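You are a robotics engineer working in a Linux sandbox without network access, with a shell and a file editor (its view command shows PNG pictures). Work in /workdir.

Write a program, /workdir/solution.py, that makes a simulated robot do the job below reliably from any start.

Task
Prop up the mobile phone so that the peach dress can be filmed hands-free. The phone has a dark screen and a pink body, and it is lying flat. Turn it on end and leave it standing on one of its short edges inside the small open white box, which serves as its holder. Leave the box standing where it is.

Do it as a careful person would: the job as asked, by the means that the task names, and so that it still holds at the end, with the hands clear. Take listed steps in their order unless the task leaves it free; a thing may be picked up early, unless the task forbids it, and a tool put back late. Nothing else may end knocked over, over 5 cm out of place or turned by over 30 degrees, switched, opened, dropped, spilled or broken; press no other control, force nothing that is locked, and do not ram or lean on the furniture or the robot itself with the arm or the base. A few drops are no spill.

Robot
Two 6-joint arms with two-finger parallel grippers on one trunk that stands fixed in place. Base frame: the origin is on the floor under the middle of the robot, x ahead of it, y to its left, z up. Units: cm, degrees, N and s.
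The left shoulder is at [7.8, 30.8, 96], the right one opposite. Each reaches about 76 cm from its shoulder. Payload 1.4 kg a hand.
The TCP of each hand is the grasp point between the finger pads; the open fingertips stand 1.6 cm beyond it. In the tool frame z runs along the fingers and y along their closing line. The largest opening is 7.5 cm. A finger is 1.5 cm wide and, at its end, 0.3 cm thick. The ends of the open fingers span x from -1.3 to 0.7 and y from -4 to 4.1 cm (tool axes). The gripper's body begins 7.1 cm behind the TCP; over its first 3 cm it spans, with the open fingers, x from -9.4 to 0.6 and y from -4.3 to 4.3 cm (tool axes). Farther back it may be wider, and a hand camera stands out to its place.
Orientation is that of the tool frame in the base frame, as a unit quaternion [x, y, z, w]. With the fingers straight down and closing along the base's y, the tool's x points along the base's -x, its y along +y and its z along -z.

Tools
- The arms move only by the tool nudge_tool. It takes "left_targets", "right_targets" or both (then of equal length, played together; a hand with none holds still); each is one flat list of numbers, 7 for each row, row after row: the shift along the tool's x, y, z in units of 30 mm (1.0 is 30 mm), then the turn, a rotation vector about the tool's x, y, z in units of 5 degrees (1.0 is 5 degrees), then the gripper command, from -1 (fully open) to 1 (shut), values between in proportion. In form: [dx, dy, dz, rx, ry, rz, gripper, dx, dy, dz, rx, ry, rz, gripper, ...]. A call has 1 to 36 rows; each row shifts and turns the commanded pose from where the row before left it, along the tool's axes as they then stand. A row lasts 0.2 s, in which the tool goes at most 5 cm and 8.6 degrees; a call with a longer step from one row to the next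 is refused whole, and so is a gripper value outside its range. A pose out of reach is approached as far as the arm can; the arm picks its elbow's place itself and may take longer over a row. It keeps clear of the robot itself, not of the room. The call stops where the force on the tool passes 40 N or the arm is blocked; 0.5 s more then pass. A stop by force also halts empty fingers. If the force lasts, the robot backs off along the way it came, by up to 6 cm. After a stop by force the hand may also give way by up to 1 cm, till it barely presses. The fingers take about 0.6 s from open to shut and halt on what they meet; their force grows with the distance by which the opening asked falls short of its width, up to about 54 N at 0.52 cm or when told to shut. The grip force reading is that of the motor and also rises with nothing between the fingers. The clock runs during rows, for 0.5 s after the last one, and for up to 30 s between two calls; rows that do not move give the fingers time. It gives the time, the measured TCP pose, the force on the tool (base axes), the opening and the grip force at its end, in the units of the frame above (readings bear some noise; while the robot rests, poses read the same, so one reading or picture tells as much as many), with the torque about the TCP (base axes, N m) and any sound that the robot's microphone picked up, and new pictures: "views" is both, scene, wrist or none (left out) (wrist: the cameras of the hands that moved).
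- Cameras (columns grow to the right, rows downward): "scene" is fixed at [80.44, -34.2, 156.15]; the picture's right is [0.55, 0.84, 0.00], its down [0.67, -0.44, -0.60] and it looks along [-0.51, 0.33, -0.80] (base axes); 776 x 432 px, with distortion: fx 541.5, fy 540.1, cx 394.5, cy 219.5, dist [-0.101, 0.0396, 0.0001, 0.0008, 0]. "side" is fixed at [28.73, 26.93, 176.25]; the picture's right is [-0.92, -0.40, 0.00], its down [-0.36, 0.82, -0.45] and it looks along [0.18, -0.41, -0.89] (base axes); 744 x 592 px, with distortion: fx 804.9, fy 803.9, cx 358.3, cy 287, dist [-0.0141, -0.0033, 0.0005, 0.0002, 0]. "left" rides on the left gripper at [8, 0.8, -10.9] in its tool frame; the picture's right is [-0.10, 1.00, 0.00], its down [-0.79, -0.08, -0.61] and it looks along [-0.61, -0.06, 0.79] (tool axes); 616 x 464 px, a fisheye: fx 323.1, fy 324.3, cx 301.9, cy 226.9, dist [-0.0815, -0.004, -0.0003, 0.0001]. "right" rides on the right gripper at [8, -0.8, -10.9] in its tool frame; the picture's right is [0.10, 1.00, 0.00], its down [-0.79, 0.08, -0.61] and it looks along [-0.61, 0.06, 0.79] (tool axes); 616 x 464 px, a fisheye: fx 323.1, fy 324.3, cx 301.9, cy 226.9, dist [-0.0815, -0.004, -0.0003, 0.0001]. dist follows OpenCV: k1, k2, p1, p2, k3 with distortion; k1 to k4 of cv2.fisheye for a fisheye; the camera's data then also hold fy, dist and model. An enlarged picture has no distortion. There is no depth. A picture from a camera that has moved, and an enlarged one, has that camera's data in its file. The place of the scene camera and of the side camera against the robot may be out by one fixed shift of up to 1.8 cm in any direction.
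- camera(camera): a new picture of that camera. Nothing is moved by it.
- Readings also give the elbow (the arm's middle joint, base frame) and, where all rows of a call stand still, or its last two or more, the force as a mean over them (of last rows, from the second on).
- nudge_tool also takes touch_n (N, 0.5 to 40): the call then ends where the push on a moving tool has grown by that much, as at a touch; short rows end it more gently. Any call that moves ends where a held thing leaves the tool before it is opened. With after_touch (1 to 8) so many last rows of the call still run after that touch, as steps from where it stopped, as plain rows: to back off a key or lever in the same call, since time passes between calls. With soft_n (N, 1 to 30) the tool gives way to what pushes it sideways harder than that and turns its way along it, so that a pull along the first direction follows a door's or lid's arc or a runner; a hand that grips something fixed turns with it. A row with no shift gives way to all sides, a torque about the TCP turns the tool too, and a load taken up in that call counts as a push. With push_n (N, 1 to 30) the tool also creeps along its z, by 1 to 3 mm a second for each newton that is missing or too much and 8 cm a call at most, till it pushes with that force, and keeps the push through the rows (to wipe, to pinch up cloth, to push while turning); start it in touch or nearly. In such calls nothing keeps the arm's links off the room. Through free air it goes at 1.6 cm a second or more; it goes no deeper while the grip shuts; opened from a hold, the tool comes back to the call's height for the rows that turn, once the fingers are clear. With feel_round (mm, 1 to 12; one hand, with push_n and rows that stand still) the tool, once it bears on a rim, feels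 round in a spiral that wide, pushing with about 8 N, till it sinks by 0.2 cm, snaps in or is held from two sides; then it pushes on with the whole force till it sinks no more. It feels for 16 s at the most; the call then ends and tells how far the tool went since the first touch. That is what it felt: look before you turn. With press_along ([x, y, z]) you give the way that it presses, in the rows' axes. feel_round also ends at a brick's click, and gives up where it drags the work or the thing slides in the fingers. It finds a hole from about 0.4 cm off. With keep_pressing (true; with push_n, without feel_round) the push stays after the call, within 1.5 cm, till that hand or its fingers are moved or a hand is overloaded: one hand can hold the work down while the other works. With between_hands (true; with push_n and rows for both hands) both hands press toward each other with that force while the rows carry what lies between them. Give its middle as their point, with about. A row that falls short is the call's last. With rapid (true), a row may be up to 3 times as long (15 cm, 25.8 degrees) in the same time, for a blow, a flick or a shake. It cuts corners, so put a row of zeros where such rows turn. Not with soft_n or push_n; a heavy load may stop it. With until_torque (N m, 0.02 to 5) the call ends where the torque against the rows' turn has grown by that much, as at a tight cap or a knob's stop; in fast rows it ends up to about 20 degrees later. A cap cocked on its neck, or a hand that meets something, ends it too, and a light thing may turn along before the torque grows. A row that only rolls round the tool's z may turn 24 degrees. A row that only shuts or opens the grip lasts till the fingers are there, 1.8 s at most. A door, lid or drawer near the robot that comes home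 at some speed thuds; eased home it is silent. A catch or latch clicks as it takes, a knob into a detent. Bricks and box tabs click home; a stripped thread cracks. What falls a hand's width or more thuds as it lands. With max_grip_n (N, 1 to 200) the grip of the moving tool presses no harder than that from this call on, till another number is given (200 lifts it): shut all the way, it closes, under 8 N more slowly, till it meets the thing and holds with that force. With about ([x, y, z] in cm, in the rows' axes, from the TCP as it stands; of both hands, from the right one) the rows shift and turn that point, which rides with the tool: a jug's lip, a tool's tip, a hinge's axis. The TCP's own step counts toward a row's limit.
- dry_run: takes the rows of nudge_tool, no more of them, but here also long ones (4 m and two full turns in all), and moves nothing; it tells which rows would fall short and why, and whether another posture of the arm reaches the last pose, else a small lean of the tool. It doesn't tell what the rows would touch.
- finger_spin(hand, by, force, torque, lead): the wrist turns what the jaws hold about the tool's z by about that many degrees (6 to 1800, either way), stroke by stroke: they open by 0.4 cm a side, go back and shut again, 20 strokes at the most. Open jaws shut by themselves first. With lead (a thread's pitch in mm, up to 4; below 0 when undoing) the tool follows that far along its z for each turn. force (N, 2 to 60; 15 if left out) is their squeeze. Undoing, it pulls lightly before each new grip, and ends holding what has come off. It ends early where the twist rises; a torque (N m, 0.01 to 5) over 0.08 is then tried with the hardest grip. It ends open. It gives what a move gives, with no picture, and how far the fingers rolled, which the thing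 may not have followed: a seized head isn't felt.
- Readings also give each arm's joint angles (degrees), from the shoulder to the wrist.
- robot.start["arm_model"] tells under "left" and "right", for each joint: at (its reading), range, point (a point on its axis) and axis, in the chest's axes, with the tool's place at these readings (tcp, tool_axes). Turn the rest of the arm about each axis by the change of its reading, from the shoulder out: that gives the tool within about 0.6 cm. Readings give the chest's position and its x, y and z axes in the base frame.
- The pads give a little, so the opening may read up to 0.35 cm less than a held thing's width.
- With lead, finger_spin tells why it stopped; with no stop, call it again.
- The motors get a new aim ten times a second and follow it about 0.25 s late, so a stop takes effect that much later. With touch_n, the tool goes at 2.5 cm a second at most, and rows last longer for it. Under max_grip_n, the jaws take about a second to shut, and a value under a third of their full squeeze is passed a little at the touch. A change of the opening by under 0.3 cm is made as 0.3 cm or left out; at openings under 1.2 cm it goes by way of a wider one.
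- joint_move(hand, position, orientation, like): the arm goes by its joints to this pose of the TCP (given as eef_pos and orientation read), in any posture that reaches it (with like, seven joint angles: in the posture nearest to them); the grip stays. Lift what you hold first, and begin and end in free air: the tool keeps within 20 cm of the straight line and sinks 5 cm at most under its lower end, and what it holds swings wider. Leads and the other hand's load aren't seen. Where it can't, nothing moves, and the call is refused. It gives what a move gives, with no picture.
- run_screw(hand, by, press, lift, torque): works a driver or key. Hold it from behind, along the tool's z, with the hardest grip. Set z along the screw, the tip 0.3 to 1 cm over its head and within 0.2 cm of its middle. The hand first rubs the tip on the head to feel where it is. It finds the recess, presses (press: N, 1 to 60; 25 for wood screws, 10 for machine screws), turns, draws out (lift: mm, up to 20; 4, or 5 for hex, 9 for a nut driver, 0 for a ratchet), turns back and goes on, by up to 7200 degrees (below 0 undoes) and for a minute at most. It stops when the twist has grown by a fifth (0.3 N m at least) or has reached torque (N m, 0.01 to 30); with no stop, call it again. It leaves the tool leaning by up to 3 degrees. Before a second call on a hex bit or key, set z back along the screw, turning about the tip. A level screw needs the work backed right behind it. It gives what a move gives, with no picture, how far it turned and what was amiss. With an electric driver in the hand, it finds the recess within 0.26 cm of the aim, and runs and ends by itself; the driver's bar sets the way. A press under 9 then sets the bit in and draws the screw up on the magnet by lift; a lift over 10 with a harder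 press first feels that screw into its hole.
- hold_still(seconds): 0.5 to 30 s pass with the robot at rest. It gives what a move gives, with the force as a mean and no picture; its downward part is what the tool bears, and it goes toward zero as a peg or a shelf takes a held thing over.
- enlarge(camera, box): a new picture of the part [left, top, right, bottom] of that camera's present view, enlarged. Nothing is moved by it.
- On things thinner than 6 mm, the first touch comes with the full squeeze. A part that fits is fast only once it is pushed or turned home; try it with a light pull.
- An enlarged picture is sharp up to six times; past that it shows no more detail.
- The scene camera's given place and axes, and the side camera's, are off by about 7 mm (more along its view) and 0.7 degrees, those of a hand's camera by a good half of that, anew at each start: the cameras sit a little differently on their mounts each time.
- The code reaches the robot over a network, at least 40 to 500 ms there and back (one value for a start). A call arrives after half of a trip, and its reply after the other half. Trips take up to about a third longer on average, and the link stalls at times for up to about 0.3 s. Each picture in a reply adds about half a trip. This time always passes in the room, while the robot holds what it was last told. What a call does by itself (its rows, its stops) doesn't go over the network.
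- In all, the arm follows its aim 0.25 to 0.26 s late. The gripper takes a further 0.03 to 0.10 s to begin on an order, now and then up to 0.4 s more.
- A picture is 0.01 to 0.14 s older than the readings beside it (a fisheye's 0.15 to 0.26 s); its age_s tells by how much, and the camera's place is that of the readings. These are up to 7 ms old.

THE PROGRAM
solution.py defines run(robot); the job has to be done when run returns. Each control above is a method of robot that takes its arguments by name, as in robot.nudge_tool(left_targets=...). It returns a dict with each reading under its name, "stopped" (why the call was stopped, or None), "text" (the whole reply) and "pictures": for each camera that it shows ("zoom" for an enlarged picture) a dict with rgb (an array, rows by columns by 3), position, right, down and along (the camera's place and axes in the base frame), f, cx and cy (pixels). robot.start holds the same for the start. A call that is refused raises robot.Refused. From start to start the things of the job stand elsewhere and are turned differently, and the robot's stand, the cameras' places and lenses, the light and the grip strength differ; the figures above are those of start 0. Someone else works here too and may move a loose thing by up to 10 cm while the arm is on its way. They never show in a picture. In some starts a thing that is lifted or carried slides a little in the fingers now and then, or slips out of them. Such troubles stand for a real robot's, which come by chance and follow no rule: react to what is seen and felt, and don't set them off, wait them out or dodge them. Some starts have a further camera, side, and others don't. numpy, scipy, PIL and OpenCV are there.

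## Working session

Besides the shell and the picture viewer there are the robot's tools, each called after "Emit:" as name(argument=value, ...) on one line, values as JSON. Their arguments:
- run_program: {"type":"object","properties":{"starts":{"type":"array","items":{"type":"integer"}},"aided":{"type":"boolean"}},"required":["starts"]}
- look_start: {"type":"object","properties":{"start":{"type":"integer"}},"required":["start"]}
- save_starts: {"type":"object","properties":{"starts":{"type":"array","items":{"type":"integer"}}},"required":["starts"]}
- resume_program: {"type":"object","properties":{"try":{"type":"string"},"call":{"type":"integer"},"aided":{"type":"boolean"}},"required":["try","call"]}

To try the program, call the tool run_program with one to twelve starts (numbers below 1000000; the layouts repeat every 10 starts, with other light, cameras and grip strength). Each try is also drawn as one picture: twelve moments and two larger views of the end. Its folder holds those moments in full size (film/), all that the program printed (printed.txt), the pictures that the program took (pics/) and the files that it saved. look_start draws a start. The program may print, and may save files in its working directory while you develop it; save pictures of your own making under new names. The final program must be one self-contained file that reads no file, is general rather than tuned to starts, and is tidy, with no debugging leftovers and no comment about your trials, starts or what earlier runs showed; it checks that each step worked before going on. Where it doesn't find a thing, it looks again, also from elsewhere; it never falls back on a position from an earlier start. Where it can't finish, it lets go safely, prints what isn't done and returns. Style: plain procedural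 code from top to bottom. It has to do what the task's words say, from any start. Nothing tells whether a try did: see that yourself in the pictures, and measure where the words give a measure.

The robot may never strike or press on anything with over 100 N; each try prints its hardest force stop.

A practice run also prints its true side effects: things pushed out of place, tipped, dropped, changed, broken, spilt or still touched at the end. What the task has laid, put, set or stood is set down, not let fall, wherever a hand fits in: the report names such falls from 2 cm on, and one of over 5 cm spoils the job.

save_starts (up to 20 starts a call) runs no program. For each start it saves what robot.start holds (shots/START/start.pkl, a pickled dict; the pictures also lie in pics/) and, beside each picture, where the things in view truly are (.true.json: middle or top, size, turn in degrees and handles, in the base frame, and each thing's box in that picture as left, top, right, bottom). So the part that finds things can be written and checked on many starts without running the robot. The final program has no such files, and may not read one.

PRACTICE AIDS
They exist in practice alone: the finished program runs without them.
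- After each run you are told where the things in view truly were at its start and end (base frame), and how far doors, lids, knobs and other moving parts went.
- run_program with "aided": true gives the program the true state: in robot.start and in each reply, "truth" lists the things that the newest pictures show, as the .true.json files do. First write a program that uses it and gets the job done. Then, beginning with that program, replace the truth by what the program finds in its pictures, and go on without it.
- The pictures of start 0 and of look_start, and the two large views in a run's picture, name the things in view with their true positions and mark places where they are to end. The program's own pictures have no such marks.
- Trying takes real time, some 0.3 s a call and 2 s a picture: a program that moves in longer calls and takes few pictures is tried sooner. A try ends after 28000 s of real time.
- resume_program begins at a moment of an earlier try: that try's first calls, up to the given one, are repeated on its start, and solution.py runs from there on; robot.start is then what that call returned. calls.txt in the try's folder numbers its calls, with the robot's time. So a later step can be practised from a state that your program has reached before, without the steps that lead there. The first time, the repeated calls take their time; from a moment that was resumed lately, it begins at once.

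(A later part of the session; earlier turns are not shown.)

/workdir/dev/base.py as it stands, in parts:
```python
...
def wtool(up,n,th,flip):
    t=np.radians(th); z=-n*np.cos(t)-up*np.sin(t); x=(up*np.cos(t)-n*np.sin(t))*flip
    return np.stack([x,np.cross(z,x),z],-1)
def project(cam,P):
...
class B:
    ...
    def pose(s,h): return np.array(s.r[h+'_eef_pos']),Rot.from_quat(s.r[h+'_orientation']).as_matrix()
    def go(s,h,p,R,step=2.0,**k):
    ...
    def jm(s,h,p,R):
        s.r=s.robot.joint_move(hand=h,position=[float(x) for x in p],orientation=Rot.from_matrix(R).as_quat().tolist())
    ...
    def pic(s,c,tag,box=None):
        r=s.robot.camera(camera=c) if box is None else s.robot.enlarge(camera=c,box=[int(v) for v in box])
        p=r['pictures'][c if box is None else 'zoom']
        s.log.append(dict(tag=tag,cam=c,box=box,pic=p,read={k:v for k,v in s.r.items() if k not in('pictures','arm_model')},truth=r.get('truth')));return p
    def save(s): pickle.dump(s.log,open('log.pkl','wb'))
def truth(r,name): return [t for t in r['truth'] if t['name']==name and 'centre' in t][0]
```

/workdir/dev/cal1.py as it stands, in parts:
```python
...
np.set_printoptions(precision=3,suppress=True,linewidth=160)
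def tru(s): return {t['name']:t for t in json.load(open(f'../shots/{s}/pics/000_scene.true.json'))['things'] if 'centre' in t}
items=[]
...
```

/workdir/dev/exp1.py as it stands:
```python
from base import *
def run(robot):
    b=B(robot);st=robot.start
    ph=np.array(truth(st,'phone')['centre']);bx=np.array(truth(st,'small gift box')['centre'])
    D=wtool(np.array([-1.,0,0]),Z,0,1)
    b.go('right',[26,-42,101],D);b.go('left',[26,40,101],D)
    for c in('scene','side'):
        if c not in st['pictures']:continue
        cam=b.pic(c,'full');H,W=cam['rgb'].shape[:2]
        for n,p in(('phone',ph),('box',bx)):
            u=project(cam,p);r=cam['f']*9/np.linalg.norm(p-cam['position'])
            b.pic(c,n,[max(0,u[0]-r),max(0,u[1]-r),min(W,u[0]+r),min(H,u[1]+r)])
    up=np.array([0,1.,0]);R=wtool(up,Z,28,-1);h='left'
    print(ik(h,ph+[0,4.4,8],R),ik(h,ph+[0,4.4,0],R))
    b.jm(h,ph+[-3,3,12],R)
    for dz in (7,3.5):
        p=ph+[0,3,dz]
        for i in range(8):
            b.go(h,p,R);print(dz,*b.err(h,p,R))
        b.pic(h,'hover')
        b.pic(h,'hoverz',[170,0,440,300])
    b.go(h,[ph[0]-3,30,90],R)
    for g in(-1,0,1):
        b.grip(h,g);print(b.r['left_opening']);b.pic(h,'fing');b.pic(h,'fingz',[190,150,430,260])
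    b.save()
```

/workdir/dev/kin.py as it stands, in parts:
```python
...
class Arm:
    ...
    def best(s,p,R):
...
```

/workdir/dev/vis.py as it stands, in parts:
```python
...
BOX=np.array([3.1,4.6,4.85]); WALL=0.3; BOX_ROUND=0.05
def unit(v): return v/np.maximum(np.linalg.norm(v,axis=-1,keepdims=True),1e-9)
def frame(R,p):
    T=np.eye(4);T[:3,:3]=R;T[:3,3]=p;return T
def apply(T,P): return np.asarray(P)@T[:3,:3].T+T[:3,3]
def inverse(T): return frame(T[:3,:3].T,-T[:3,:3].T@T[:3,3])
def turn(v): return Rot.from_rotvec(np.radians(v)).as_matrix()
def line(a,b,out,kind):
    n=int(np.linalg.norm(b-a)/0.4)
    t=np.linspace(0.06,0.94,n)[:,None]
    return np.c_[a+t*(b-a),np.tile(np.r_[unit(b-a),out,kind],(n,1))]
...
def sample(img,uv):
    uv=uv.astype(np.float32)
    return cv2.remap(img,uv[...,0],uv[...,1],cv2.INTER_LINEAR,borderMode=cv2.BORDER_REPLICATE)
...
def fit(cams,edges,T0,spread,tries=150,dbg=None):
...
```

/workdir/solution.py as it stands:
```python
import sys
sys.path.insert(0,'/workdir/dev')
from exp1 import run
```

```bash
cd /workdir/dev; cat >> vis.py <<'E'
FINGER=np.array([[[0.2,0,1.63],[-0.55,0,1.63]],[[-0.93,0,1.29],[-1.81,0,0.31]],[[-2.12,0,-0.14],[-2.76,0,-1.17]],[[0.5,0.27,1.4],[0.5,0.70,-1.0]],[[0.5,0.84,-1.6],[0.5,1.43,-2.8]]])
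def finger_edges(opening):
    parts=[]
    for s in(1,-1):
        for a,b in FINGER:
            out=[-1,0,1] if a[1]==0 else [0,s,0]
            a,b=((v+[0,opening/2,0])*[1,s,1] for v in(a,b))
            t=np.linspace(0,1,8)[:,None]
            parts.append(np.c_[a+t*(b-a),np.tile(np.r_[unit(b-a),out,1],(8,1))])
    E=np.vstack(parts)
    return lambda eye:E
def moved(cam,T):
    c=dict(cam,position=apply(T,cam['position']))
    for k in('right','down','along'):c[k]=T[:3,:3]@cam[k]
    return c
E
cat > exp2.py <<'E'
from base import *
from vis import *
np.set_printoptions(precision=2,suppress=True,linewidth=160)
def rv(R): return np.degrees(Rot.from_matrix(R).as_rotvec())
def run(robot):
    b=B(robot);st=robot.start;h='left'
    ph=np.array(truth(st,'phone')['centre'])
    up=np.array([0,1.,0]);R=wtool(up,Z,28,-1)
    def T(): p,R=b.pose(h);return frame(R,p)
    b.jm(h,[48,28,92],R)
    c=moved(b.pic(h,'fingz',[190,150,430,260]),inverse(T()))
    F,q=fit([c],finger_edges(7.5),np.eye(4),np.array([.6,.6,.6,.4,.4,.4]));print('fingers',q,F[:3,3],rv(F[:3,:3]))
    b.go(h,ph+[0,4,7],R);b.go(h,ph+[0,4,7],R)
    P=frame(turn([0,0,90]),ph);sp=np.array([1,1,1,4,4,4.])
    def look():
        nonlocal P
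        c=moved(b.pic(h,'hoverz',[190,20,420,280]),T()@inverse(F)@inverse(T()))
        P,q=fit([c],phone_edges,P,sp)
        rel=inverse(P)@T();want=wtool(np.array([1.,0,0]),Z,28,-1)
        p,Rr=b.pose(h)
        return 'q%.2f rel %s %s  read %s %s P %s'%(q,rel[:3,3],rv(rel[:3,:3]@want.T),p-ph,rv(Rr@R.T),P[:3,3]-ph)
    print(look())
    def path(pts,tag):
        Rr=b.pose(h)[1];rows=[]
        for d,n in pts: rows+=([float(v) for v in Rr.T@np.array(d)/n/3]+[0,0,0,-1])*n
        b.r=robot.nudge_tool(left_targets=rows);print(tag,look())
    path([([0,0,-3],5)],'down')
    for n in(3,10):
        for dx in(0,0,0,.1,.1,-.1,-.1):
            path([([dx,0,2.5],3),([0,0,-2.5],n)],'n%d dx%+.1f'%(n,dx))
    path([([0,0,2.5],3),([0,0,-1.5],3)],'hi')
    for i in range(3): path([([0,0,-.5],2)],'step')
    b.save()
E
cd ..; sed -i 's/exp1/exp2/' solution.py
```

```text
(no output)
```

Emit:
run_program(starts=[1,6], aided=true)

```text
start 1: the program ran to its end; ended at 62 s after 43 calls; force stops 0; side effects: none; picture: runs/004_start1/film.png
truly, at the start (base frame, cm): phone middle [49.0, 1.0, 84.6], turned -90.0 degrees; small gift box top [40.9, -21.1, 80.3], turned 166.0 degrees; small gift box middle [40.9, -21.1, 84.8], turned 166.0 degrees; glasses case lid middle [49.0, 1.0, 83.5], turned to -0.0 degrees (shut 0.0, open 105.0); record key middle [49.0, -4.8, 85.2], slid to -0.0 (shut 0.0, open 0.2); glasses case middle [49.0, 1.0, 81.0], turned -90.0 degrees; tape dispenser middle [47.0, -46.0, 83.6], turned -90.0 degrees; polish dauber middle [67.0, -23.0, 83.7], turned -90.0 degrees; third bench drawer middle [55.8, -16.3, 67.3], slid to -0.0 (shut 0.0, open 34.0); polish lid middle [68.0, -14.0, 81.5], turned -90.0 degrees; polish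 tin middle [68.0, -14.0, 80.8], turned -90.0 degrees
truly, at the end (base frame, cm): phone middle [49.0, 1.0, 84.6], turned -90.0 degrees; small gift box top [40.9, -21.1, 80.3], turned 166.0 degrees; glasses case lid middle [49.0, 1.0, 83.5], turned to -0.0 degrees (shut 0.0, open 105.0); glasses case middle [49.0, 1.0, 81.0], turned -90.0 degrees; record key middle [49.0, -4.8, 85.2], slid to -0.0 (shut 0.0, open 0.2); small gift box middle [40.9, -21.1, 84.8], turned 166.0 degrees; polish lid middle [68.0, -14.0, 81.5], turned -90.0 degrees; polish tin middle [68.0, -14.0, 80.8], turned -90.0 degrees; third bench drawer middle [55.8, -16.3, 67.3], slid to -0.0 (shut 0.0, open 34.0); tape dispenser middle [47.0, -46.0, 83.6], turned -90.0 degrees; polish dauber middle [67.0, -23.0, 83.7], turned -90.0 degrees; second bench drawer middle [55.8, 34.2, 67.3], slid to 0.0 (shut 0.0, open 34.0); shoe brush middle [77.5, -20.0, 82.0], turned -85.0 degrees
truly, parts that move: glasses case lid turns from 0 (shut) to 105 (open) degrees: -0 at the start, -0 to -0 on the way, -0 at the end; record key slides from 0 (shut) to 2 (open) mm: -0 at the start, -0 to -0 on the way, -0 at the end; third bench drawer slides from 0 (shut) to 340 (open) mm: -0 at the start, -0 to -0 on the way, -0 at the end; second bench drawer slides from 0 (shut) to 340 (open) mm: 0 at the start, 0 to 0 on the way, 0 at the end
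42 -0.12] [ 0.69 -0.09 -0.54]
q0.70 rel [ 4.46 -0.76  6.68] [ 2.33 -0.95  2.8 ]  read [0.32 3.91 7.19] [-0.41 -0.33  0.33] P [-0.33 -0.67  0.58]
down q0.70 rel [ 4.33 -0.83  3.92] [ 2.78 -1.22  2.82]  read [0.33 3.86 4.4 ] [-0.41 -0.49  0.37] P [-0.47 -0.55  0.55]
n3 dx+0.0 q0.71 rel [ 4.4  -0.78  3.75] [ 2.83 -1.11  2.48]  read [0.26 3.89 4.22] [-0.41 -0.41  0.02] P [-0.49 -0.57  0.54]
n3 dx+0.0 q0.71 rel [ 4.36 -1.    4.04] [ 2.7  -1.31  2.73]  read [0.5  3.87 4.5 ] [-0.33 -0.61  0.24] P [-0.46 -0.56  0.52]
n3 dx+0.0 q0.72 rel [ 4.39 -0.88  3.88] [ 2.89 -1.26  2.63]  read [0.38 3.93 4.32] [-0.41 -0.37  0.18] P [-0.47 -0.53  0.51]
n3 dx+0.1 q0.71 rel [ 4.33 -0.99  3.92] [ 2.73 -1.25  2.55]  read [0.45 3.85 4.39] [-0.41 -0.57  0.06] P [-0.5  -0.55  0.54]
n3 dx+0.1 q0.70 rel [ 4.34 -1.04  3.92] [ 2.69 -1.29  2.67]  read [0.55 3.92 4.37] [-0.41 -0.53  0.22] P [-0.46 -0.49  0.52]
n3 dx-0.1 q0.71 rel [ 4.34 -0.93  3.74] [ 3.17 -1.48  2.59]  read [0.41 3.89 4.22] [-0.25 -0.22  0.14] P [-0.49 -0.52  0.56]
n3 dx-0.1 q0.73 rel [ 4.35 -0.77  3.48] [ 3.24 -1.39  2.46]  read [0.28 3.87 3.98] [-0.23 -0.08  0.02] P [-0.48 -0.55  0.58]
n10 dx+0.0 q0.72 rel [ 4.44 -0.76  3.54] [ 3.22 -1.29  2.55]  read [0.28 3.98 4.05] [-0.23 -0.04  0.18] P [-0.46 -0.52  0.59]
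n10 dx+0.0 q0.72 rel [ 4.42 -0.72  3.46] [ 3.19 -1.42  2.58]  read [0.24 3.98 3.96] [-0.23 -0.04  0.18] P [-0.47 -0.51  0.59]
n10 dx+0.0 q0.72 rel [ 4.43 -0.81  3.58] [ 3.13 -1.25  2.56]  read [0.32 3.97 4.08] [-0.33 -0.14  0.12] P [-0.48 -0.52  0.58]
n10 dx+0.1 q0.70 rel [ 4.37 -0.96  3.77] [ 3.   -1.25  2.46]  read [0.47 3.93 4.24] [-0.31 -0.31  0.08] P [-0.46 -0.5   0.54]
n10 dx+0.1 q0.70 rel [ 4.34 -1.02  3.96] [ 2.91 -1.46  2.42]  read [0.58 3.93 4.4 ] [-0.25 -0.41  0.02] P [-0.4  -0.48  0.52]
n10 dx-0.1 q0.70 rel [ 4.35 -0.99  3.82] [ 2.81 -1.37  2.6 ]  read [0.54 3.96 4.27] [-0.33 -0.45  0.2 ] P [-0.42 -0.46  0.52]
n10 dx-0.1 q0.72 rel [ 4.45 -0.76  3.43] [ 3.18 -1.23  2.46]  read [0.3  4.   3.92] [-0.25 -0.06  0.1 ] P [-0.45 -0.51  0.56]
hi q0.71 rel [ 4.43 -0.73  4.01] [ 3.57 -1.55  2.47]  read [0.29 4.02 4.5 ] [-0.15  0.35  0.08] P [-0.4  -0.5   0.59]
step q0.71 rel [ 4.42 -0.81  3.76] [ 3.36 -1.64  2.38]  read [0.32 4.   4.25] [-0.07  0.08 -0.02] P [-0.46 -0.5   0.58]
step q0.71 rel [ 4.4  -0.89  3.57] [ 3.18 -1.36  2.44]  read [0.41 3.97 4.05] [-0.23 -0.24  0.06] P [-0.46 -0.49  0.55]
step q0.70 rel [ 4.42 -0.87  3.35] [ 3.01 -1.5   2.48]  read [0.41 3.98 3.7 ] [-0.31 -0.31  0.08] P [-0.46 -0.51  0.43]

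start 6: the program ran to its end; ended at 57 s after 43 calls; force stops 0; side effects: none; picture: runs/004_start6/film.png
truly, at the start (base frame, cm): phone middle [54.0, 1.0, 84.6], turned -90.0 degrees; small gift box top [49.1, -30.4, 80.3], turned 26.0 degrees; small gift box middle [49.1, -30.4, 84.8], turned 26.0 degrees; record key middle [54.0, -4.8, 85.2], slid to -0.0 (shut 0.0, open 0.2); tape dispenser middle [52.0, -46.0, 83.6], turned -90.0 degrees; glasses case lid middle [54.0, 1.0, 83.5], turned to -0.0 degrees (shut 0.0, open 105.0); glasses case middle [54.0, 1.0, 81.0], turned -90.0 degrees; polish dauber middle [72.0, -23.0, 83.7], turned -90.0 degrees; third bench drawer middle [60.8, -16.3, 67.3], slid to -0.0 (shut 0.0, open 34.0); second bench drawer middle [60.8, 34.2, 67.3], slid to 0.0 (shut 0.0, open 34.0)
truly, at the end (base frame, cm): phone middle [54.0, 1.0, 84.6], turned -90.0 degrees; small gift box top [49.1, -30.4, 80.3], turned 26.0 degrees; glasses case lid middle [54.0, 1.0, 83.5], turned to -0.0 degrees (shut 0.0, open 105.0); glasses case middle [54.0, 1.0, 81.0], turned -90.0 degrees; record key middle [54.0, -4.8, 85.2], slid to -0.0 (shut 0.0, open 0.2); small gift box middle [49.1, -30.4, 84.8], turned 26.0 degrees; polish lid middle [73.0, -14.0, 81.5], turned -90.0 degrees; polish tin middle [73.0, -14.0, 80.8], turned -90.0 degrees; third bench drawer middle [60.8, -16.3, 67.3], slid to -0.0 (shut 0.0, open 34.0); polish dauber middle [72.0, -23.0, 83.7], turned -90.0 degrees; tape dispenser middle [52.0, -46.0, 83.6], turned -90.0 degrees; second bench drawer middle [60.8, 34.2, 67.3], slid to 0.0 (shut 0.0, open 34.0); shoe brush middle [82.5, -20.0, 82.0], turned -85.0 degrees
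truly, parts that move: record key slides from 0 (shut) to 2 (open) mm: -0 at the start, -0 to -0 on the way, -0 at the end; glasses case lid turns from 0 (shut) to 105 (open) degrees: -0 at the start, -0 to -0 on the way, -0 at the end; third bench drawer slides from 0 (shut) to 340 (open) mm: -0 at the start, -0 to -0 on the way, -0 at the end; second bench drawer slides from 0 (shut) to 340 (open) mm: 0 at the start, 0 to 0 on the way, 0 at the end
fingers 0.8018361604691793 [-0.55  0.4   0.58] [ 0.05 -0.15 -0.07]
q0.72 rel [ 4.54 -0.19  7.74] [0.44 3.39 2.3 ]  read [0.08 3.95 7.05] [-0.23  0.08 -0.02] P [-0.23 -0.15 -0.93]
down q0.75 rel [ 4.43 -0.18  5.15] [-0.04  3.11  2.19]  read [0.09 3.88 4.41] [-0.25 -0.1  -0.06] P [-0.26 -0.27 -0.95]
n3 dx+0.0 q0.74 rel [ 4.49 -0.18  5.05] [-0.09  3.14  2.19]  read [0.08 3.91 4.33] [-0.25 -0.1  -0.06] P [-0.27 -0.31 -0.94]
n3 dx+0.0 q0.73 rel [ 4.47 -0.16  5.03] [-0.12  3.08  2.19]  read [0.07 3.9  4.3 ] [-0.25 -0.1  -0.06] P [-0.27 -0.31 -0.94]
n3 dx+0.0 q0.74 rel [ 4.58 -0.23  5.1 ] [-0.18  3.17  2.28]  read [0.13 3.98 4.36] [-0.23 -0.08  0.02] P [-0.29 -0.32 -0.97]
n3 dx+0.1 q0.73 rel [ 4.43 -0.26  5.08] [-0.23  3.22  2.17]  read [0.19 3.89 4.37] [-0.25 -0.1  -0.06] P [-0.25 -0.26 -0.93]
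n3 dx+0.1 q0.74 rel [ 4.44 -0.32  5.21] [-0.09  3.04  2.3 ]  read [0.26 3.88 4.47] [-0.15 -0.16  0.04] P [-0.23 -0.27 -0.96]
n3 dx-0.1 q0.72 rel [ 4.53 -0.27  4.93] [0.02 3.14 2.26]  read [0.17 3.92 4.21] [-0.23  0.08 -0.02] P [-0.28 -0.34 -0.94]
n3 dx-0.1 q0.73 rel [ 4.42 -0.15  4.69] [0.22 2.91 2.19]  read [0.05 3.87 4.  ] [-0.07  0.24 -0.06] P [-0.27 -0.3  -0.91]
n10 dx+0.0 q0.71 rel [ 4.44 -0.06  4.71] [0.35 2.93 2.14]  read [0.   3.92 4.  ] [-0.07  0.39 -0.1 ] P [-0.23 -0.27 -0.92]
n10 dx+0.0 q0.72 rel [ 4.43 -0.09  4.72] [0.49 2.93 2.26]  read [0.03 3.95 4.01] [-0.07  0.43  0.06] P [-0.22 -0.23 -0.92]
n10 dx+0.0 q0.72 rel [4.45 0.01 4.5 ] [0.54 2.86 2.26]  read [-0.04  3.96  3.83] [0.01 0.51 0.04] P [-0.2  -0.26 -0.89]
n10 dx+0.1 q0.73 rel [ 4.44 -0.04  4.65] [0.46 2.87 2.22]  read [0.01 3.99 3.98] [0.08 0.43 0.06] P [-0.19 -0.2  -0.89]
n10 dx+0.1 q0.73 rel [ 4.44 -0.13  4.9 ] [0.25 2.96 2.26]  read [0.12 4.01 4.21] [-0.07  0.28  0.1 ] P [-0.17 -0.17 -0.91]
n10 dx-0.1 q0.72 rel [ 4.49 -0.03  4.59] [0.61 2.81 2.27]  read [0.   4.06 3.88] [0.03 0.53 0.12] P [-0.19 -0.19 -0.92]
n10 dx-0.1 q0.72 rel [4.53 0.   4.56] [0.77 2.88 2.34]  read [-0.08  4.06  3.83] [0.01 0.71 0.16] P [-0.24 -0.23 -0.95]
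hi q0.71 rel [4.47 0.13 5.11] [1.23 2.72 2.18]  read [-0.19  4.02  4.41] [ 0.18  1.16 -0.04] P [-0.23 -0.19 -0.92]
step q0.72 rel [4.51 0.13 4.68] [0.91 2.74 2.28]  read [-0.19  4.07  4.02] [0.08 0.94 0.1 ] P [-0.23 -0.21 -0.88]
step q0.73 rel [4.57 0.1  4.27] [0.88 2.76 2.32]  read [-0.17  4.15  3.59] [0.08 0.79 0.14] P [-0.24 -0.21 -0.9 ]
step q0.72 rel [4.48 0.03 4.19] [0.48 2.84 2.26]  read [-0.05  4.09  3.49] [0.03 0.53 0.12] P [-0.19 -0.18 -0.92]
```

```bash
cd /workdir/dev; cat > exp3.py <<'E'
from base import *
from vis import *
np.set_printoptions(precision=2,suppress=True,linewidth=160)
def rv(R): return np.degrees(Rot.from_matrix(R).as_rotvec())
def run(robot):
    b=B(robot);st=robot.start;h='left'
    ph=np.array(truth(st,'phone')['centre'])
    up=np.array([0,1.,0]);R=wtool(up,Z,28,-1);G=wtool(np.array([1.,0,0]),Z,28,-1)
    def T(): p,R=b.pose(h);return frame(R,p)
    b.jm(h,[48,28,92],R)
    c=moved(b.pic(h,'fingz',[190,150,430,260]),inverse(T()))
    F,q=fit([c],finger_edges(7.5),np.eye(4),np.array([.6,.6,.6,.4,.4,.4]))
    b.go(h,ph+[0,4,7],R)
    P=frame(turn([0,0,90]),ph);sp=np.array([1,1,1,4,4,4.])
    def look():
        nonlocal P
        c=moved(b.pic(h,'hoverz',[190,10,420,280]),T()@inverse(F)@inverse(T()))
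        P,q=fit([c],phone_edges,P,sp)
        rel=inverse(P)@T();t={x['name']:x for x in b.log[-1]['truth'] if 'centre' in x}
        tips=apply(rel,[[-.7,3.75,1.6],[-.7,-3.75,1.6]])
        s=''.join(' %s %s %s'%(t[k]['centre'],t[k].get('yaw'),t[k].get('tilt')) for k in('phone','glasses case') if k in t)
        return 'q%.2f tips %s rot %s F %s|%s'%(q,tips.ravel(),rv(rel[:3,:3]@G.T),b.r['left_wrist_force'],s)
    def path(pts,**k):
        Rr=T()[:3,:3];rows=[]
        for d,w,n in pts:
            for i in range(n):
                v=Rr.T@np.array(w,float)/n
                rows+=[float(v) for v in Rr.T@np.array(d,float)/n/3]+[float(x/5) for x in v]+[b.g[h]];Rr=Rr@turn(v)
        b.r=robot.nudge_tool(left_targets=rows,**k)
    def servo(goal,way):
        for i in range(6):
            W=P@goal;d=W[:3,3]-T()[:3,3];w=rv(W[:3,:3]@T()[:3,:3].T);e=P[:3,:3].T@d
            if abs(e[1])<.06 and abs(e[2])<.25 and abs(e[0])<.4 and np.abs(w).max()<.8:break
            path([(d-2.5*P[:3,:3]@way,w,3),(2.5*P[:3,:3]@way,[0,0,0],4)]);s=look()
        print(' servo',i,e,w)
    look()
    for roll,slope,off in[(0,0,0),(0,0,.15),(0,0,-.15),(0,0,.3),(0,0,-.3),(6,.3,0),(6,.3,.2),(6,.3,-.2)]:
        way=np.array([0,-slope,-1])
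        Rg=turn([-roll,0,0])@G;tips=np.array([[-.7,3.75,1.6],[-.7,-3.75,1.6]])@Rg.T
        hgt=.5+.7-tips[:,2].min()
        goal=frame(Rg,np.array([4.4,off-tips[:,1].mean(),.45-tips[:,2].mean()]))
        goal[:3,3]-=way*(hgt-goal[2,3])
        servo(goal,way);print(roll,slope,off,'above',look())
        D=.7+np.ptp(tips[:,2])+1.3
        path([(P[:3,:3]@way*D,[0,0,0],6)]);print('     down',look())
        path([([0,0,D+1],[0,0,0],4)]);print('       up',look())
    b.save()
E
cd ..; sed -i 's/exp2/exp3/' solution.py
```

```text
(no output)
```

Emit:
run_program(starts=[0], aided=true)

```text
start 0: the program ran to its end; ended at 95 s after 92 calls; force stops 0; side effects: none; picture: runs/005_start0/film.png
truly, at the start (base frame, cm): phone middle [54.0, 6.0, 84.6], turned -90.0 degrees; small gift box top [44.9, -25.6, 80.3], turned -177.0 degrees; small gift box middle [44.9, -25.6, 84.8], turned -177.0 degrees; record key middle [54.0, 0.2, 85.2], slid to -0.0 (shut 0.0, open 0.2); tape dispenser middle [52.0, -41.0, 83.6], turned -90.0 degrees; glasses case lid middle [54.0, 6.0, 83.5], turned to -0.0 degrees (shut 0.0, open 105.0); glasses case middle [54.0, 6.0, 81.0], turned -90.0 degrees
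truly, at the end (base frame, cm): phone middle [55.0, 5.0, 84.6], turned -94.0 degrees; small gift box top [44.9, -25.6, 80.3], turned -177.0 degrees; glasses case lid middle [54.4, 5.7, 83.5], turned to -0.0 degrees (shut 0.0, open 105.0); glasses case middle [54.4, 5.7, 81.0], turned -91.0 degrees; record key middle [54.7, -0.8, 85.2], slid to -0.0 (shut 0.0, open 0.2); small gift box middle [44.9, -25.6, 84.8], turned -177.0 degrees; polish lid middle [73.0, -9.0, 81.5], turned -90.0 degrees; polish tin middle [73.0, -9.0, 80.8], turned -90.0 degrees; third bench drawer middle [60.8, -11.3, 67.3], slid to -0.0 (shut 0.0, open 34.0); polish dauber middle [72.0, -18.0, 83.7], turned -90.0 degrees; second bench drawer middle [60.8, 39.2, 67.3], slid to 0.0 (shut 0.0, open 34.0); tape dispenser middle [52.0, -41.0, 83.6], turned -90.0 degrees; shoe brush middle [82.5, -15.0, 82.0], turned -85.0 degrees
truly, parts that move: record key slides from 0 (shut) to 2 (open) mm: -0 at the start, -0 to -0 on the way, -0 at the end; glasses case lid turns from 0 (shut) to 105 (open) degrees: -0 at the start, -0 to -0 on the way, -0 at the end; second bench drawer slides from 0 (shut) to 340 (open) mm: 0 at the start, 0 to 0 on the way, 0 at the end; third bench drawer slides from 0 (shut) to 340 (open) mm: -0 at the start, -0 to -0 on the way, -0 at the end
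28 -3.43  1.24] rot [ 0.06 -0.28  0.07] F [-3.9, 1.3, 1.7]| [53.7, 5.7, 84.6] -88.0 0 [54.0, 6.0, 81.0] -90.0 0
     down q0.76 tips [ 4.06  3.94  0.4   4.25 -3.56  0.57] rot [-1.34  0.74  1.37] F [-1.4, -0.3, 4.4]| [54.0, 5.5, 84.6] -89.0 0 [54.0, 6.0, 81.0] -90.0 0
       up q0.76 tips [ 4.25  4.33  1.45  4.35 -3.17  1.37] rot [0.57 0.15 0.75] F [-3.8, 0.1, 1.0]| [53.9, 5.5, 84.6] -88.0 0 [54.0, 6.0, 81.0] -90.0 0
 servo 5 [ 0.09 -0.17  0.31] [-0.24 -0.43  0.07]
0 0 -0.3 above q0.74 tips [ 4.1   3.43  1.58  4.09 -4.07  1.62] rot [-0.33  0.19 -0.01] F [-1.4, 0.3, 0.9]| [53.9, 5.5, 84.6] -88.0 0 [54.0, 6.0, 81.0] -90.0 0
     down q0.70 tips [ 4.    3.19  0.65  3.99 -4.31  0.76] rot [-0.83  1.17 -0.09] F [0.9, -0.1, 3.5]| [54.0, 5.5, 84.6] -88.0 0 [54.0, 6.0, 81.0] -90.0 0
       up q0.74 tips [ 4.2   3.71  1.51  4.2  -3.79  1.35] rot [1.24 0.67 0.01] F [-9.2, 0.2, -2.3]| [53.9, 5.5, 84.6] -88.0 0 [54.0, 6.0, 81.0] -90.0 0
 servo 2 [-0.01  0.   -0.02] [-0.62 -0.23 -0.21]
6 0.3 0 above q0.72 tips [ 4.29  4.08  1.23  4.31 -3.39  1.97] rot [-5.67 -0.53  0.16] F [-5.2, 1.3, 0.9]| [53.9, 5.5, 84.6] -88.0 0 [54.0, 6.0, 81.0] -90.0 0
     down q0.71 tips [ 4.09  3.56 -1.43  4.28 -3.9  -0.75] rot [-5.19 -0.25  1.48] F [-5.8, 0.5, 0.0]| [54.2, 5.4, 84.6] -90.0 0 [54.0, 6.0, 81.0] -90.0 0
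       up q0.74 tips [ 4.09  3.54  1.01  4.31 -3.93  1.68] rot [-5.08 -0.7   1.69] F [2.9, 0.2, -2.3]| [54.2, 5.4, 84.6] -90.0 0 [54.0, 6.0, 81.0] -90.0 0
 servo 2 [ 0.16 -0.02  0.05] [-0.09  0.18  0.08]
6 0.3 0.2 above q0.71 tips [ 4.11  4.29  1.15  4.1  -3.16  1.95] rot [-6.1  -0.18 -0.08] F [-6.7, 1.5, -0.4]| [54.2, 5.4, 84.6] -90.0 0 [54.0, 6.0, 81.0] -90.0 0
     down q0.68 tips [ 4.15  3.56 -1.46  4.25 -3.91 -0.77] rot [-5.29  0.58  0.79] F [-3.9, -0.3, 1.1]| [54.4, 5.3, 84.6] -91.0 0 [54.0, 6.0, 81.0] -90.0 0
       up q0.73 tips [ 3.94  3.62  0.93  4.09 -3.84  1.59] rot [-5.07  0.26  1.1 ] F [2.2, -1.4, -2.2]| [54.4, 5.3, 84.6] -91.0 0 [54.0, 6.0, 81.0] -90.0 0
 servo 4 [-0.06  0.04  0.06] [-0.22 -0.19 -0.13]
6 0.3 -0.2 above q0.74 tips [ 4.33  3.83  1.14  4.35 -3.63  1.87] rot [-5.59 -0.07  0.13] F [-4.6, 0.7, 0.4]| [54.4, 5.3, 84.6] -91.0 0 [54.0, 6.0, 81.0] -90.0 0
     down q0.74 tips [ 4.25  3.6  -0.38  4.49 -3.86  0.35] rot [-5.56  0.92  1.8 ] F [-7.7, 0.6, 2.2]| [54.9, 5.0, 84.6] -93.0 0 [54.4, 5.7, 81.0] -91.0 0
       up q0.76 tips [ 4.35  3.68  1.18  4.66 -3.77  1.89] rot [-5.45  0.42  2.41] F [-2.3, 0.0, -2.2]| [55.0, 5.0, 84.6] -94.0 0 [54.4, 5.7, 81.0] -91.0 0
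```

```bash
cd /workdir; cat runs/005_start0/printed.txt | head -20
```

```text
 servo 2 [0.03 0.02 0.18] [-0.12 -0.11  0.33]
0 0 0 above q0.73 tips [ 4.26  3.74  1.03  4.21 -3.76  1.02] rot [ 0.07 -0.13 -0.34] F [-0.5, -0.1, 2.0]| [54.0, 6.0, 84.6] -90.0 0 [54.0, 6.0, 81.0] -90.0 0
     down q0.70 tips [ 4.25  3.6  -0.76  4.24 -3.9  -0.79] rot [ 0.22  0.19 -0.09] F [-0.1, -0.1, 1.4]| [54.0, 6.0, 84.6] -90.0 0 [54.0, 6.0, 81.0] -90.0 0
       up q0.72 tips [ 4.36  3.8   0.47  4.26 -3.69  0.22] rot [ 1.88 -0.25 -0.78] F [-4.7, -0.4, -1.3]| [53.9, 6.0, 84.6] -89.0 0 [54.0, 6.0, 81.0] -90.0 0
 servo 3 [-0.06  0.05 -0.13] [ 0.22 -0.01 -0.22]
0 0 0.15 above q0.76 tips [ 4.3   3.84  1.32  4.33 -3.66  1.31] rot [0.06 0.23 0.23] F [0.8, -0.4, 2.1]| [53.9, 6.0, 84.6] -89.0 0 [54.0, 6.0, 81.0] -90.0 0
     down q0.71 tips [ 4.25  3.66 -0.76  4.28 -3.84 -0.74] rot [-0.2   0.51  0.22] F [3.7, -0.6, 2.3]| [53.9, 6.0, 84.6] -89.0 0 [54.0, 6.0, 81.0] -90.0 0
       up q0.72 tips [ 4.46  3.82  0.55  4.31 -3.68  0.3 ] rot [ 1.87 -0.13 -1.1 ] F [-0.3, -0.4, -2.7]| [53.7, 6.0, 84.6] -88.0 0 [54.0, 6.0, 81.0] -90.0 0
 servo 3 [0.11 0.05 0.06] [-0.02  0.23  0.3 ]
0 0 -0.15 above q0.73 tips [ 4.21  3.53  1.13  4.17 -3.97  1.16] rot [-0.26 -0.   -0.28] F [0.5, -0.5, 1.2]| [53.7, 6.0, 84.6] -88.0 0 [54.0, 6.0, 81.0] -90.0 0
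     down q0.73 tips [ 4.19  3.54  0.65  4.14 -3.96  0.68] rot [-0.24  1.5  -0.4 ] F [0.7, 1.8, 6.2]| [53.7, 5.7, 84.6] -88.0 0 [54.0, 6.0, 81.0] -90.0 0
       up q0.75 tips [ 4.43  3.78  1.32  4.37 -3.72  1.22] rot [ 0.79  0.31 -0.46] F [-6.2, 1.8, -1.2]| [53.7, 5.7, 84.6] -88.0 0 [54.0, 6.0, 81.0] -90.0 0
 servo 2 [ 0.   -0.01 -0.1 ] [-0.32 -0.01 -0.08]
0 0 0.3 above q0.77 tips [ 4.27  4.07  1.25  4.28 -3.43  1.24] rot [ 0.06 -0.28  0.07] F [-3.9, 1.3, 1.7]| [53.7, 5.7, 84.6] -88.0 0 [54.0, 6.0, 81.0] -90.0 0
     down q0.76 tips [ 4.06  3.94  0.4   4.25 -3.56  0.57] rot [-1.34  0.74  1.37] F [-1.4, -0.3, 4.4]| [54.0, 5.5, 84.6] -89.0 0 [54.0, 6.0, 81.0] -90.0 0
       up q0.76 tips [ 4.25  4.33  1.45  4.35 -3.17  1.37] rot [0.57 0.15 0.75] F [-3.8, 0.1, 1.0]| [53.9, 5.5, 84.6] -88.0 0 [54.0, 6.0, 81.0] -90.0 0
 servo 5 [ 0.09 -0.17  0.31] [-0.24 -0.43  0.07]
0 0 -0.3 above q0.74 tips [ 4.1   3.43  1.58  4.09 -4.07  1.62] rot [-0.33  0.19 -0.01] F [-1.4, 0.3, 0.9]| [53.9, 5.5, 84.6] -88.0 0 [54.0, 6.0, 81.0] -90.0 0
     down q0.70 tips [ 4.    3.19  0.65  3.99 -4.31  0.76] rot [-0.83  1.17 -0.09] F [0.9, -0.1, 3.5]| [54.0, 5.5, 84.6] -88.0 0 [54.0, 6.0, 81.0] -90.0 0
       up q0.74 tips [ 4.2   3.71  1.51  4.2  -3.79  1.35] rot [1.24 0.67 0.01] F [-9.2, 0.2, -2.3]| [53.9, 5.5, 84.6] -88.0 0 [54.0, 6.0, 81.0] -90.0 0
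```

```bash
cd /workdir/dev; cat >> vis.py <<'E'
AREA=np.array([[28.,85],[-64,56]]);CELL=0.25
def from_above(cam,z):
    x,y=np.meshgrid(np.arange(*AREA[0],CELL),np.arange(*AREA[1],CELL),indexing='ij')
    uv=project(cam,np.stack([x,y,np.full_like(x,z)],-1))
    h,w=cam['rgb'].shape[:2]
    return sample(cam['rgb'].astype(np.float32),uv),(uv>0).all(-1)&(uv<[w-1,h-1]).all(-1)
def rectangles(cam,z,half,count):
    img,seen=from_above(cam,z)
    img=cv2.GaussianBlur(img,(0,0),0.8)
    gx,gy=np.gradient(img,axis=(0,1))
    xx,xy,yy=((a*b).sum(2)*seen for a,b in((gx,gx),(gx,gy),(gy,gy)))
    k=np.arange(-36,37)*CELL;kx,ky=np.meshgrid(k,k,indexing='ij')
    yaws=np.arange(0,180,5);scores=[]
    for yaw in yaws:
        c,s=np.cos(np.radians(yaw)),np.sin(np.radians(yaw))
        pos=np.abs([c*kx+s*ky,c*ky-s*kx])
        g=np.sqrt(np.abs([xx*c*c+2*xy*c*s+yy*s*s,xx*s*s-2*xy*c*s+yy*c*c]));sides=[]
        for i in(0,1):
            e=np.maximum(g[i]-1.5*g[1-i],0);e=cv2.dilate((e/(e+5)).astype(np.float32),np.ones((3,3)))
            kernel=(np.abs(pos[i]-half[i])<CELL*.7)&(pos[1-i]<half[1-i])
            sides.append(cv2.filter2D(e,-1,(kernel/kernel.sum()).astype(np.float32),borderType=cv2.BORDER_CONSTANT))
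        scores.append(sides[0]*sides[1])
    scores=np.array(scores);best,which=scores.max(0),scores.argmax(0);found=[]
    for _ in range(count):
        i,j=np.unravel_index(best.argmax(),best.shape)
        found.append((AREA[0,0]+i*CELL,AREA[1,0]+j*CELL,yaws[which[i,j]],best[i,j]))
        best[max(i-8,0):i+9,max(j-8,0):j+9]=0
    return found
E
cat > t_find.py <<'E'
import pickle,json,time
from vis import *
np.set_printoptions(precision=2,suppress=True,linewidth=200)
def tru(s): return {t['name']:t for t in json.load(open(f'../shots/{s}/pics/000_scene.true.json'))['things'] if 'centre' in t}
def col(cam,T,P): return np.median(sample(cam['rgb'].astype(np.float32),project(cam,apply(T,P))[None])[0],0)
def ch(c): l=np.log(c+5);return np.array([l[0]-l[1],l[2]-l[1],l[1]])
C=[]
for s in range(20):
    st=pickle.load(open(f'../shots/{s}/start.pkl','rb'));tr=tru(s)
    for c in('scene','side'):
        cam=st['pictures'][c];line=f'{s} {c:5}'
        img,seen=from_above(cam,80);wood=np.median(img[60:180][seen[60:180]],0);row=[ch(wood)]
        for name,z,half,ed,dz in(('phone',85.1,SCREEN,phone_edges,-.55),('small gift box',89.7,BOX-.15,box_edges,-4.85)):
            F=rectangles(cam,z,half,6);p=np.array(tr[name]['centre'][:2])
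            d=[np.hypot(*(p-f[:2])) for f in F];k=int(np.argmin(d));f=F[k]
            T,q=fit([cam],ed,frame(turn([0,0,f[2]]),[f[0],f[1],z+dz]),np.array([.8,.8,1,.7,.7,3]),tries=40)
            other=max([g[3] for g,e in zip(F,d) if e>6]+[0])
            line+=f' | {k} {d[k]:.1f} {f[3]:.2f}/{other:.2f} q{q:.2f}'
            E=ed(apply(inverse(T),cam['position']))
            if name=='phone':
                e=E[E[:,9]==0];eye=apply(inverse(T),cam['position']);e=e[e[:,8]<0];P=e[:,:3]-.25*e[:,6:9]
            else: e=E[E[:,9]==3];P=e[:,:3]+.15*e[:,6:9]
            row.append(ch(col(cam,T,P))-ch(wood)*[0,0,1])
        C.append(np.concatenate(row))
        if s<10 or ' 0 ' not in line[8:]: print(line,C[-1])
C=np.array(C);print(np.percentile(C,[0,10,50,90,100],axis=0))
E
time python3 t_find.py
```

```text
0 scene | 0 0.6 0.85/0.50 q0.79 | 0 0.9 0.87/0.48 q0.72 [ 0.2  -0.16  5.08  0.1   0.1   0.   -0.01  0.06  0.37]
0 side  | 0 1.1 0.85/0.46 q0.73 | 2 1.3 0.48/0.47 q0.58 [ 0.18 -0.2   4.85  0.14  0.    0.01 -0.01  0.05  0.49]
1 scene | 0 0.2 0.88/0.54 q0.84 | 0 0.8 0.82/0.67 q0.70 [ 0.18 -0.16  5.08  0.15  0.12 -0.16 -0.02  0.11  0.31]
1 side  | 0 1.4 0.86/0.58 q0.82 | 0 1.6 0.76/0.46 q0.74 [ 0.2  -0.2   5.05  0.15 -0.01  0.09 -0.01  0.06  0.33]
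2 scene | 0 1.3 0.88/0.48 q0.86 | 0 1.0 0.86/0.55 q0.66 [ 0.17 -0.15  5.18  0.1   0.11 -0.2  -0.03  0.04  0.28]
2 side  | 0 2.1 0.87/0.47 q0.83 | 0 1.2 0.62/0.57 q0.37 [ 0.17 -0.17  5.09  0.12  0.    0.11  0.02  0.04  0.18]
3 scene | 0 2.8 0.86/0.48 q0.83 | 0 2.7 0.86/0.64 q0.75 [ 0.16 -0.16  5.04  0.13  0.13 -0.14 -0.01  0.07  0.41]
3 side  | 0 0.2 0.87/0.46 q0.79 | 0 0.2 0.81/0.55 q0.71 [ 0.17 -0.13  5.04  0.15  0.02  0.03 -0.    0.05  0.46]
4 scene | 0 2.5 0.55/0.54 q0.42 | 0 2.8 0.83/0.80 q0.71 [ 0.18 -0.18  5.01  0.06  0.11  0.21 -0.02  0.05  0.47]
4 side  | 0 0.5 0.68/0.50 q0.53 | 0 0.5 0.80/0.57 q0.76 [ 0.19 -0.13  4.93  0.19 -0.03 -0.03  0.    0.03  0.54]
5 scene | 0 0.5 0.84/0.57 q0.73 | 0 0.7 0.85/0.52 q0.74 [ 0.19 -0.22  5.06  0.13  0.09  0.04 -0.    0.03  0.47]
5 side  | 0 1.5 0.86/0.54 q0.69 | 0 1.2 0.83/0.58 q0.74 [ 0.17 -0.13  5.04  0.12  0.02 -0.01 -0.03  0.05  0.41]
6 scene | 0 1.1 0.82/0.41 q0.71 | 5 1.3 0.42/0.49 q0.35 [ 0.21 -0.15  4.97  0.16 -0.04 -0.06  0.04 -0.    0.01]
6 side  | 0 0.4 0.87/0.75 q0.74 | 0 0.5 0.85/0.54 q0.69 [ 0.14 -0.15  5.12  0.09  0.03  0.08 -0.02  0.01  0.43]
7 scene | 0 4.5 0.85/0.39 q0.82 | 0 4.2 0.75/0.51 q0.59 [ 0.18 -0.22  5.    0.17  0.08 -0.13  0.03  0.03  0.29]
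7 side  | 0 1.2 0.84/0.40 q0.72 | 1 3.8 0.45/0.49 q0.23 [ 0.21 -0.14  5.01  0.12 -0.01  0.01 -0.02  0.02 -0.47]
8 scene | 0 2.0 0.84/0.45 q0.79 | 0 1.8 0.83/0.54 q0.68 [ 0.19 -0.16  5.17  0.08  0.1   0.   -0.02  0.02  0.36]
8 side  | 0 1.3 0.87/0.44 q0.69 | 0 1.4 0.84/0.60 q0.75 [ 0.18 -0.15  5.19  0.15 -0.01 -0.08  0.    0.    0.37]
9 scene | 0 1.2 0.89/0.38 q0.86 | 0 1.6 0.76/0.62 q0.66 [ 0.17 -0.19  5.    0.13  0.11 -0.02 -0.    0.08  0.4 ]
9 side  | 0 1.3 0.88/0.52 q0.81 | 0 1.7 0.84/0.59 q0.76 [ 0.19 -0.12  5.13  0.13  0.    0.06 -0.01  0.05  0.38]
[[ 0.14 -0.25  4.84  0.06 -0.07 -0.2  -0.04 -0.04 -0.47]
 [ 0.16 -0.22  4.91  0.08 -0.02 -0.16 -0.03  0.01  0.23]
 [ 0.18 -0.16  5.04  0.13  0.04  0.01 -0.01  0.05  0.38]
 [ 0.21 -0.13  5.13  0.17  0.11  0.12  0.02  0.08  0.47]
 [ 0.34 -0.1   5.19  0.24  0.13  0.24  0.07  0.11  0.54]]
real	0m31.106s
user	0m30.695s
sys	0m0.572s
```

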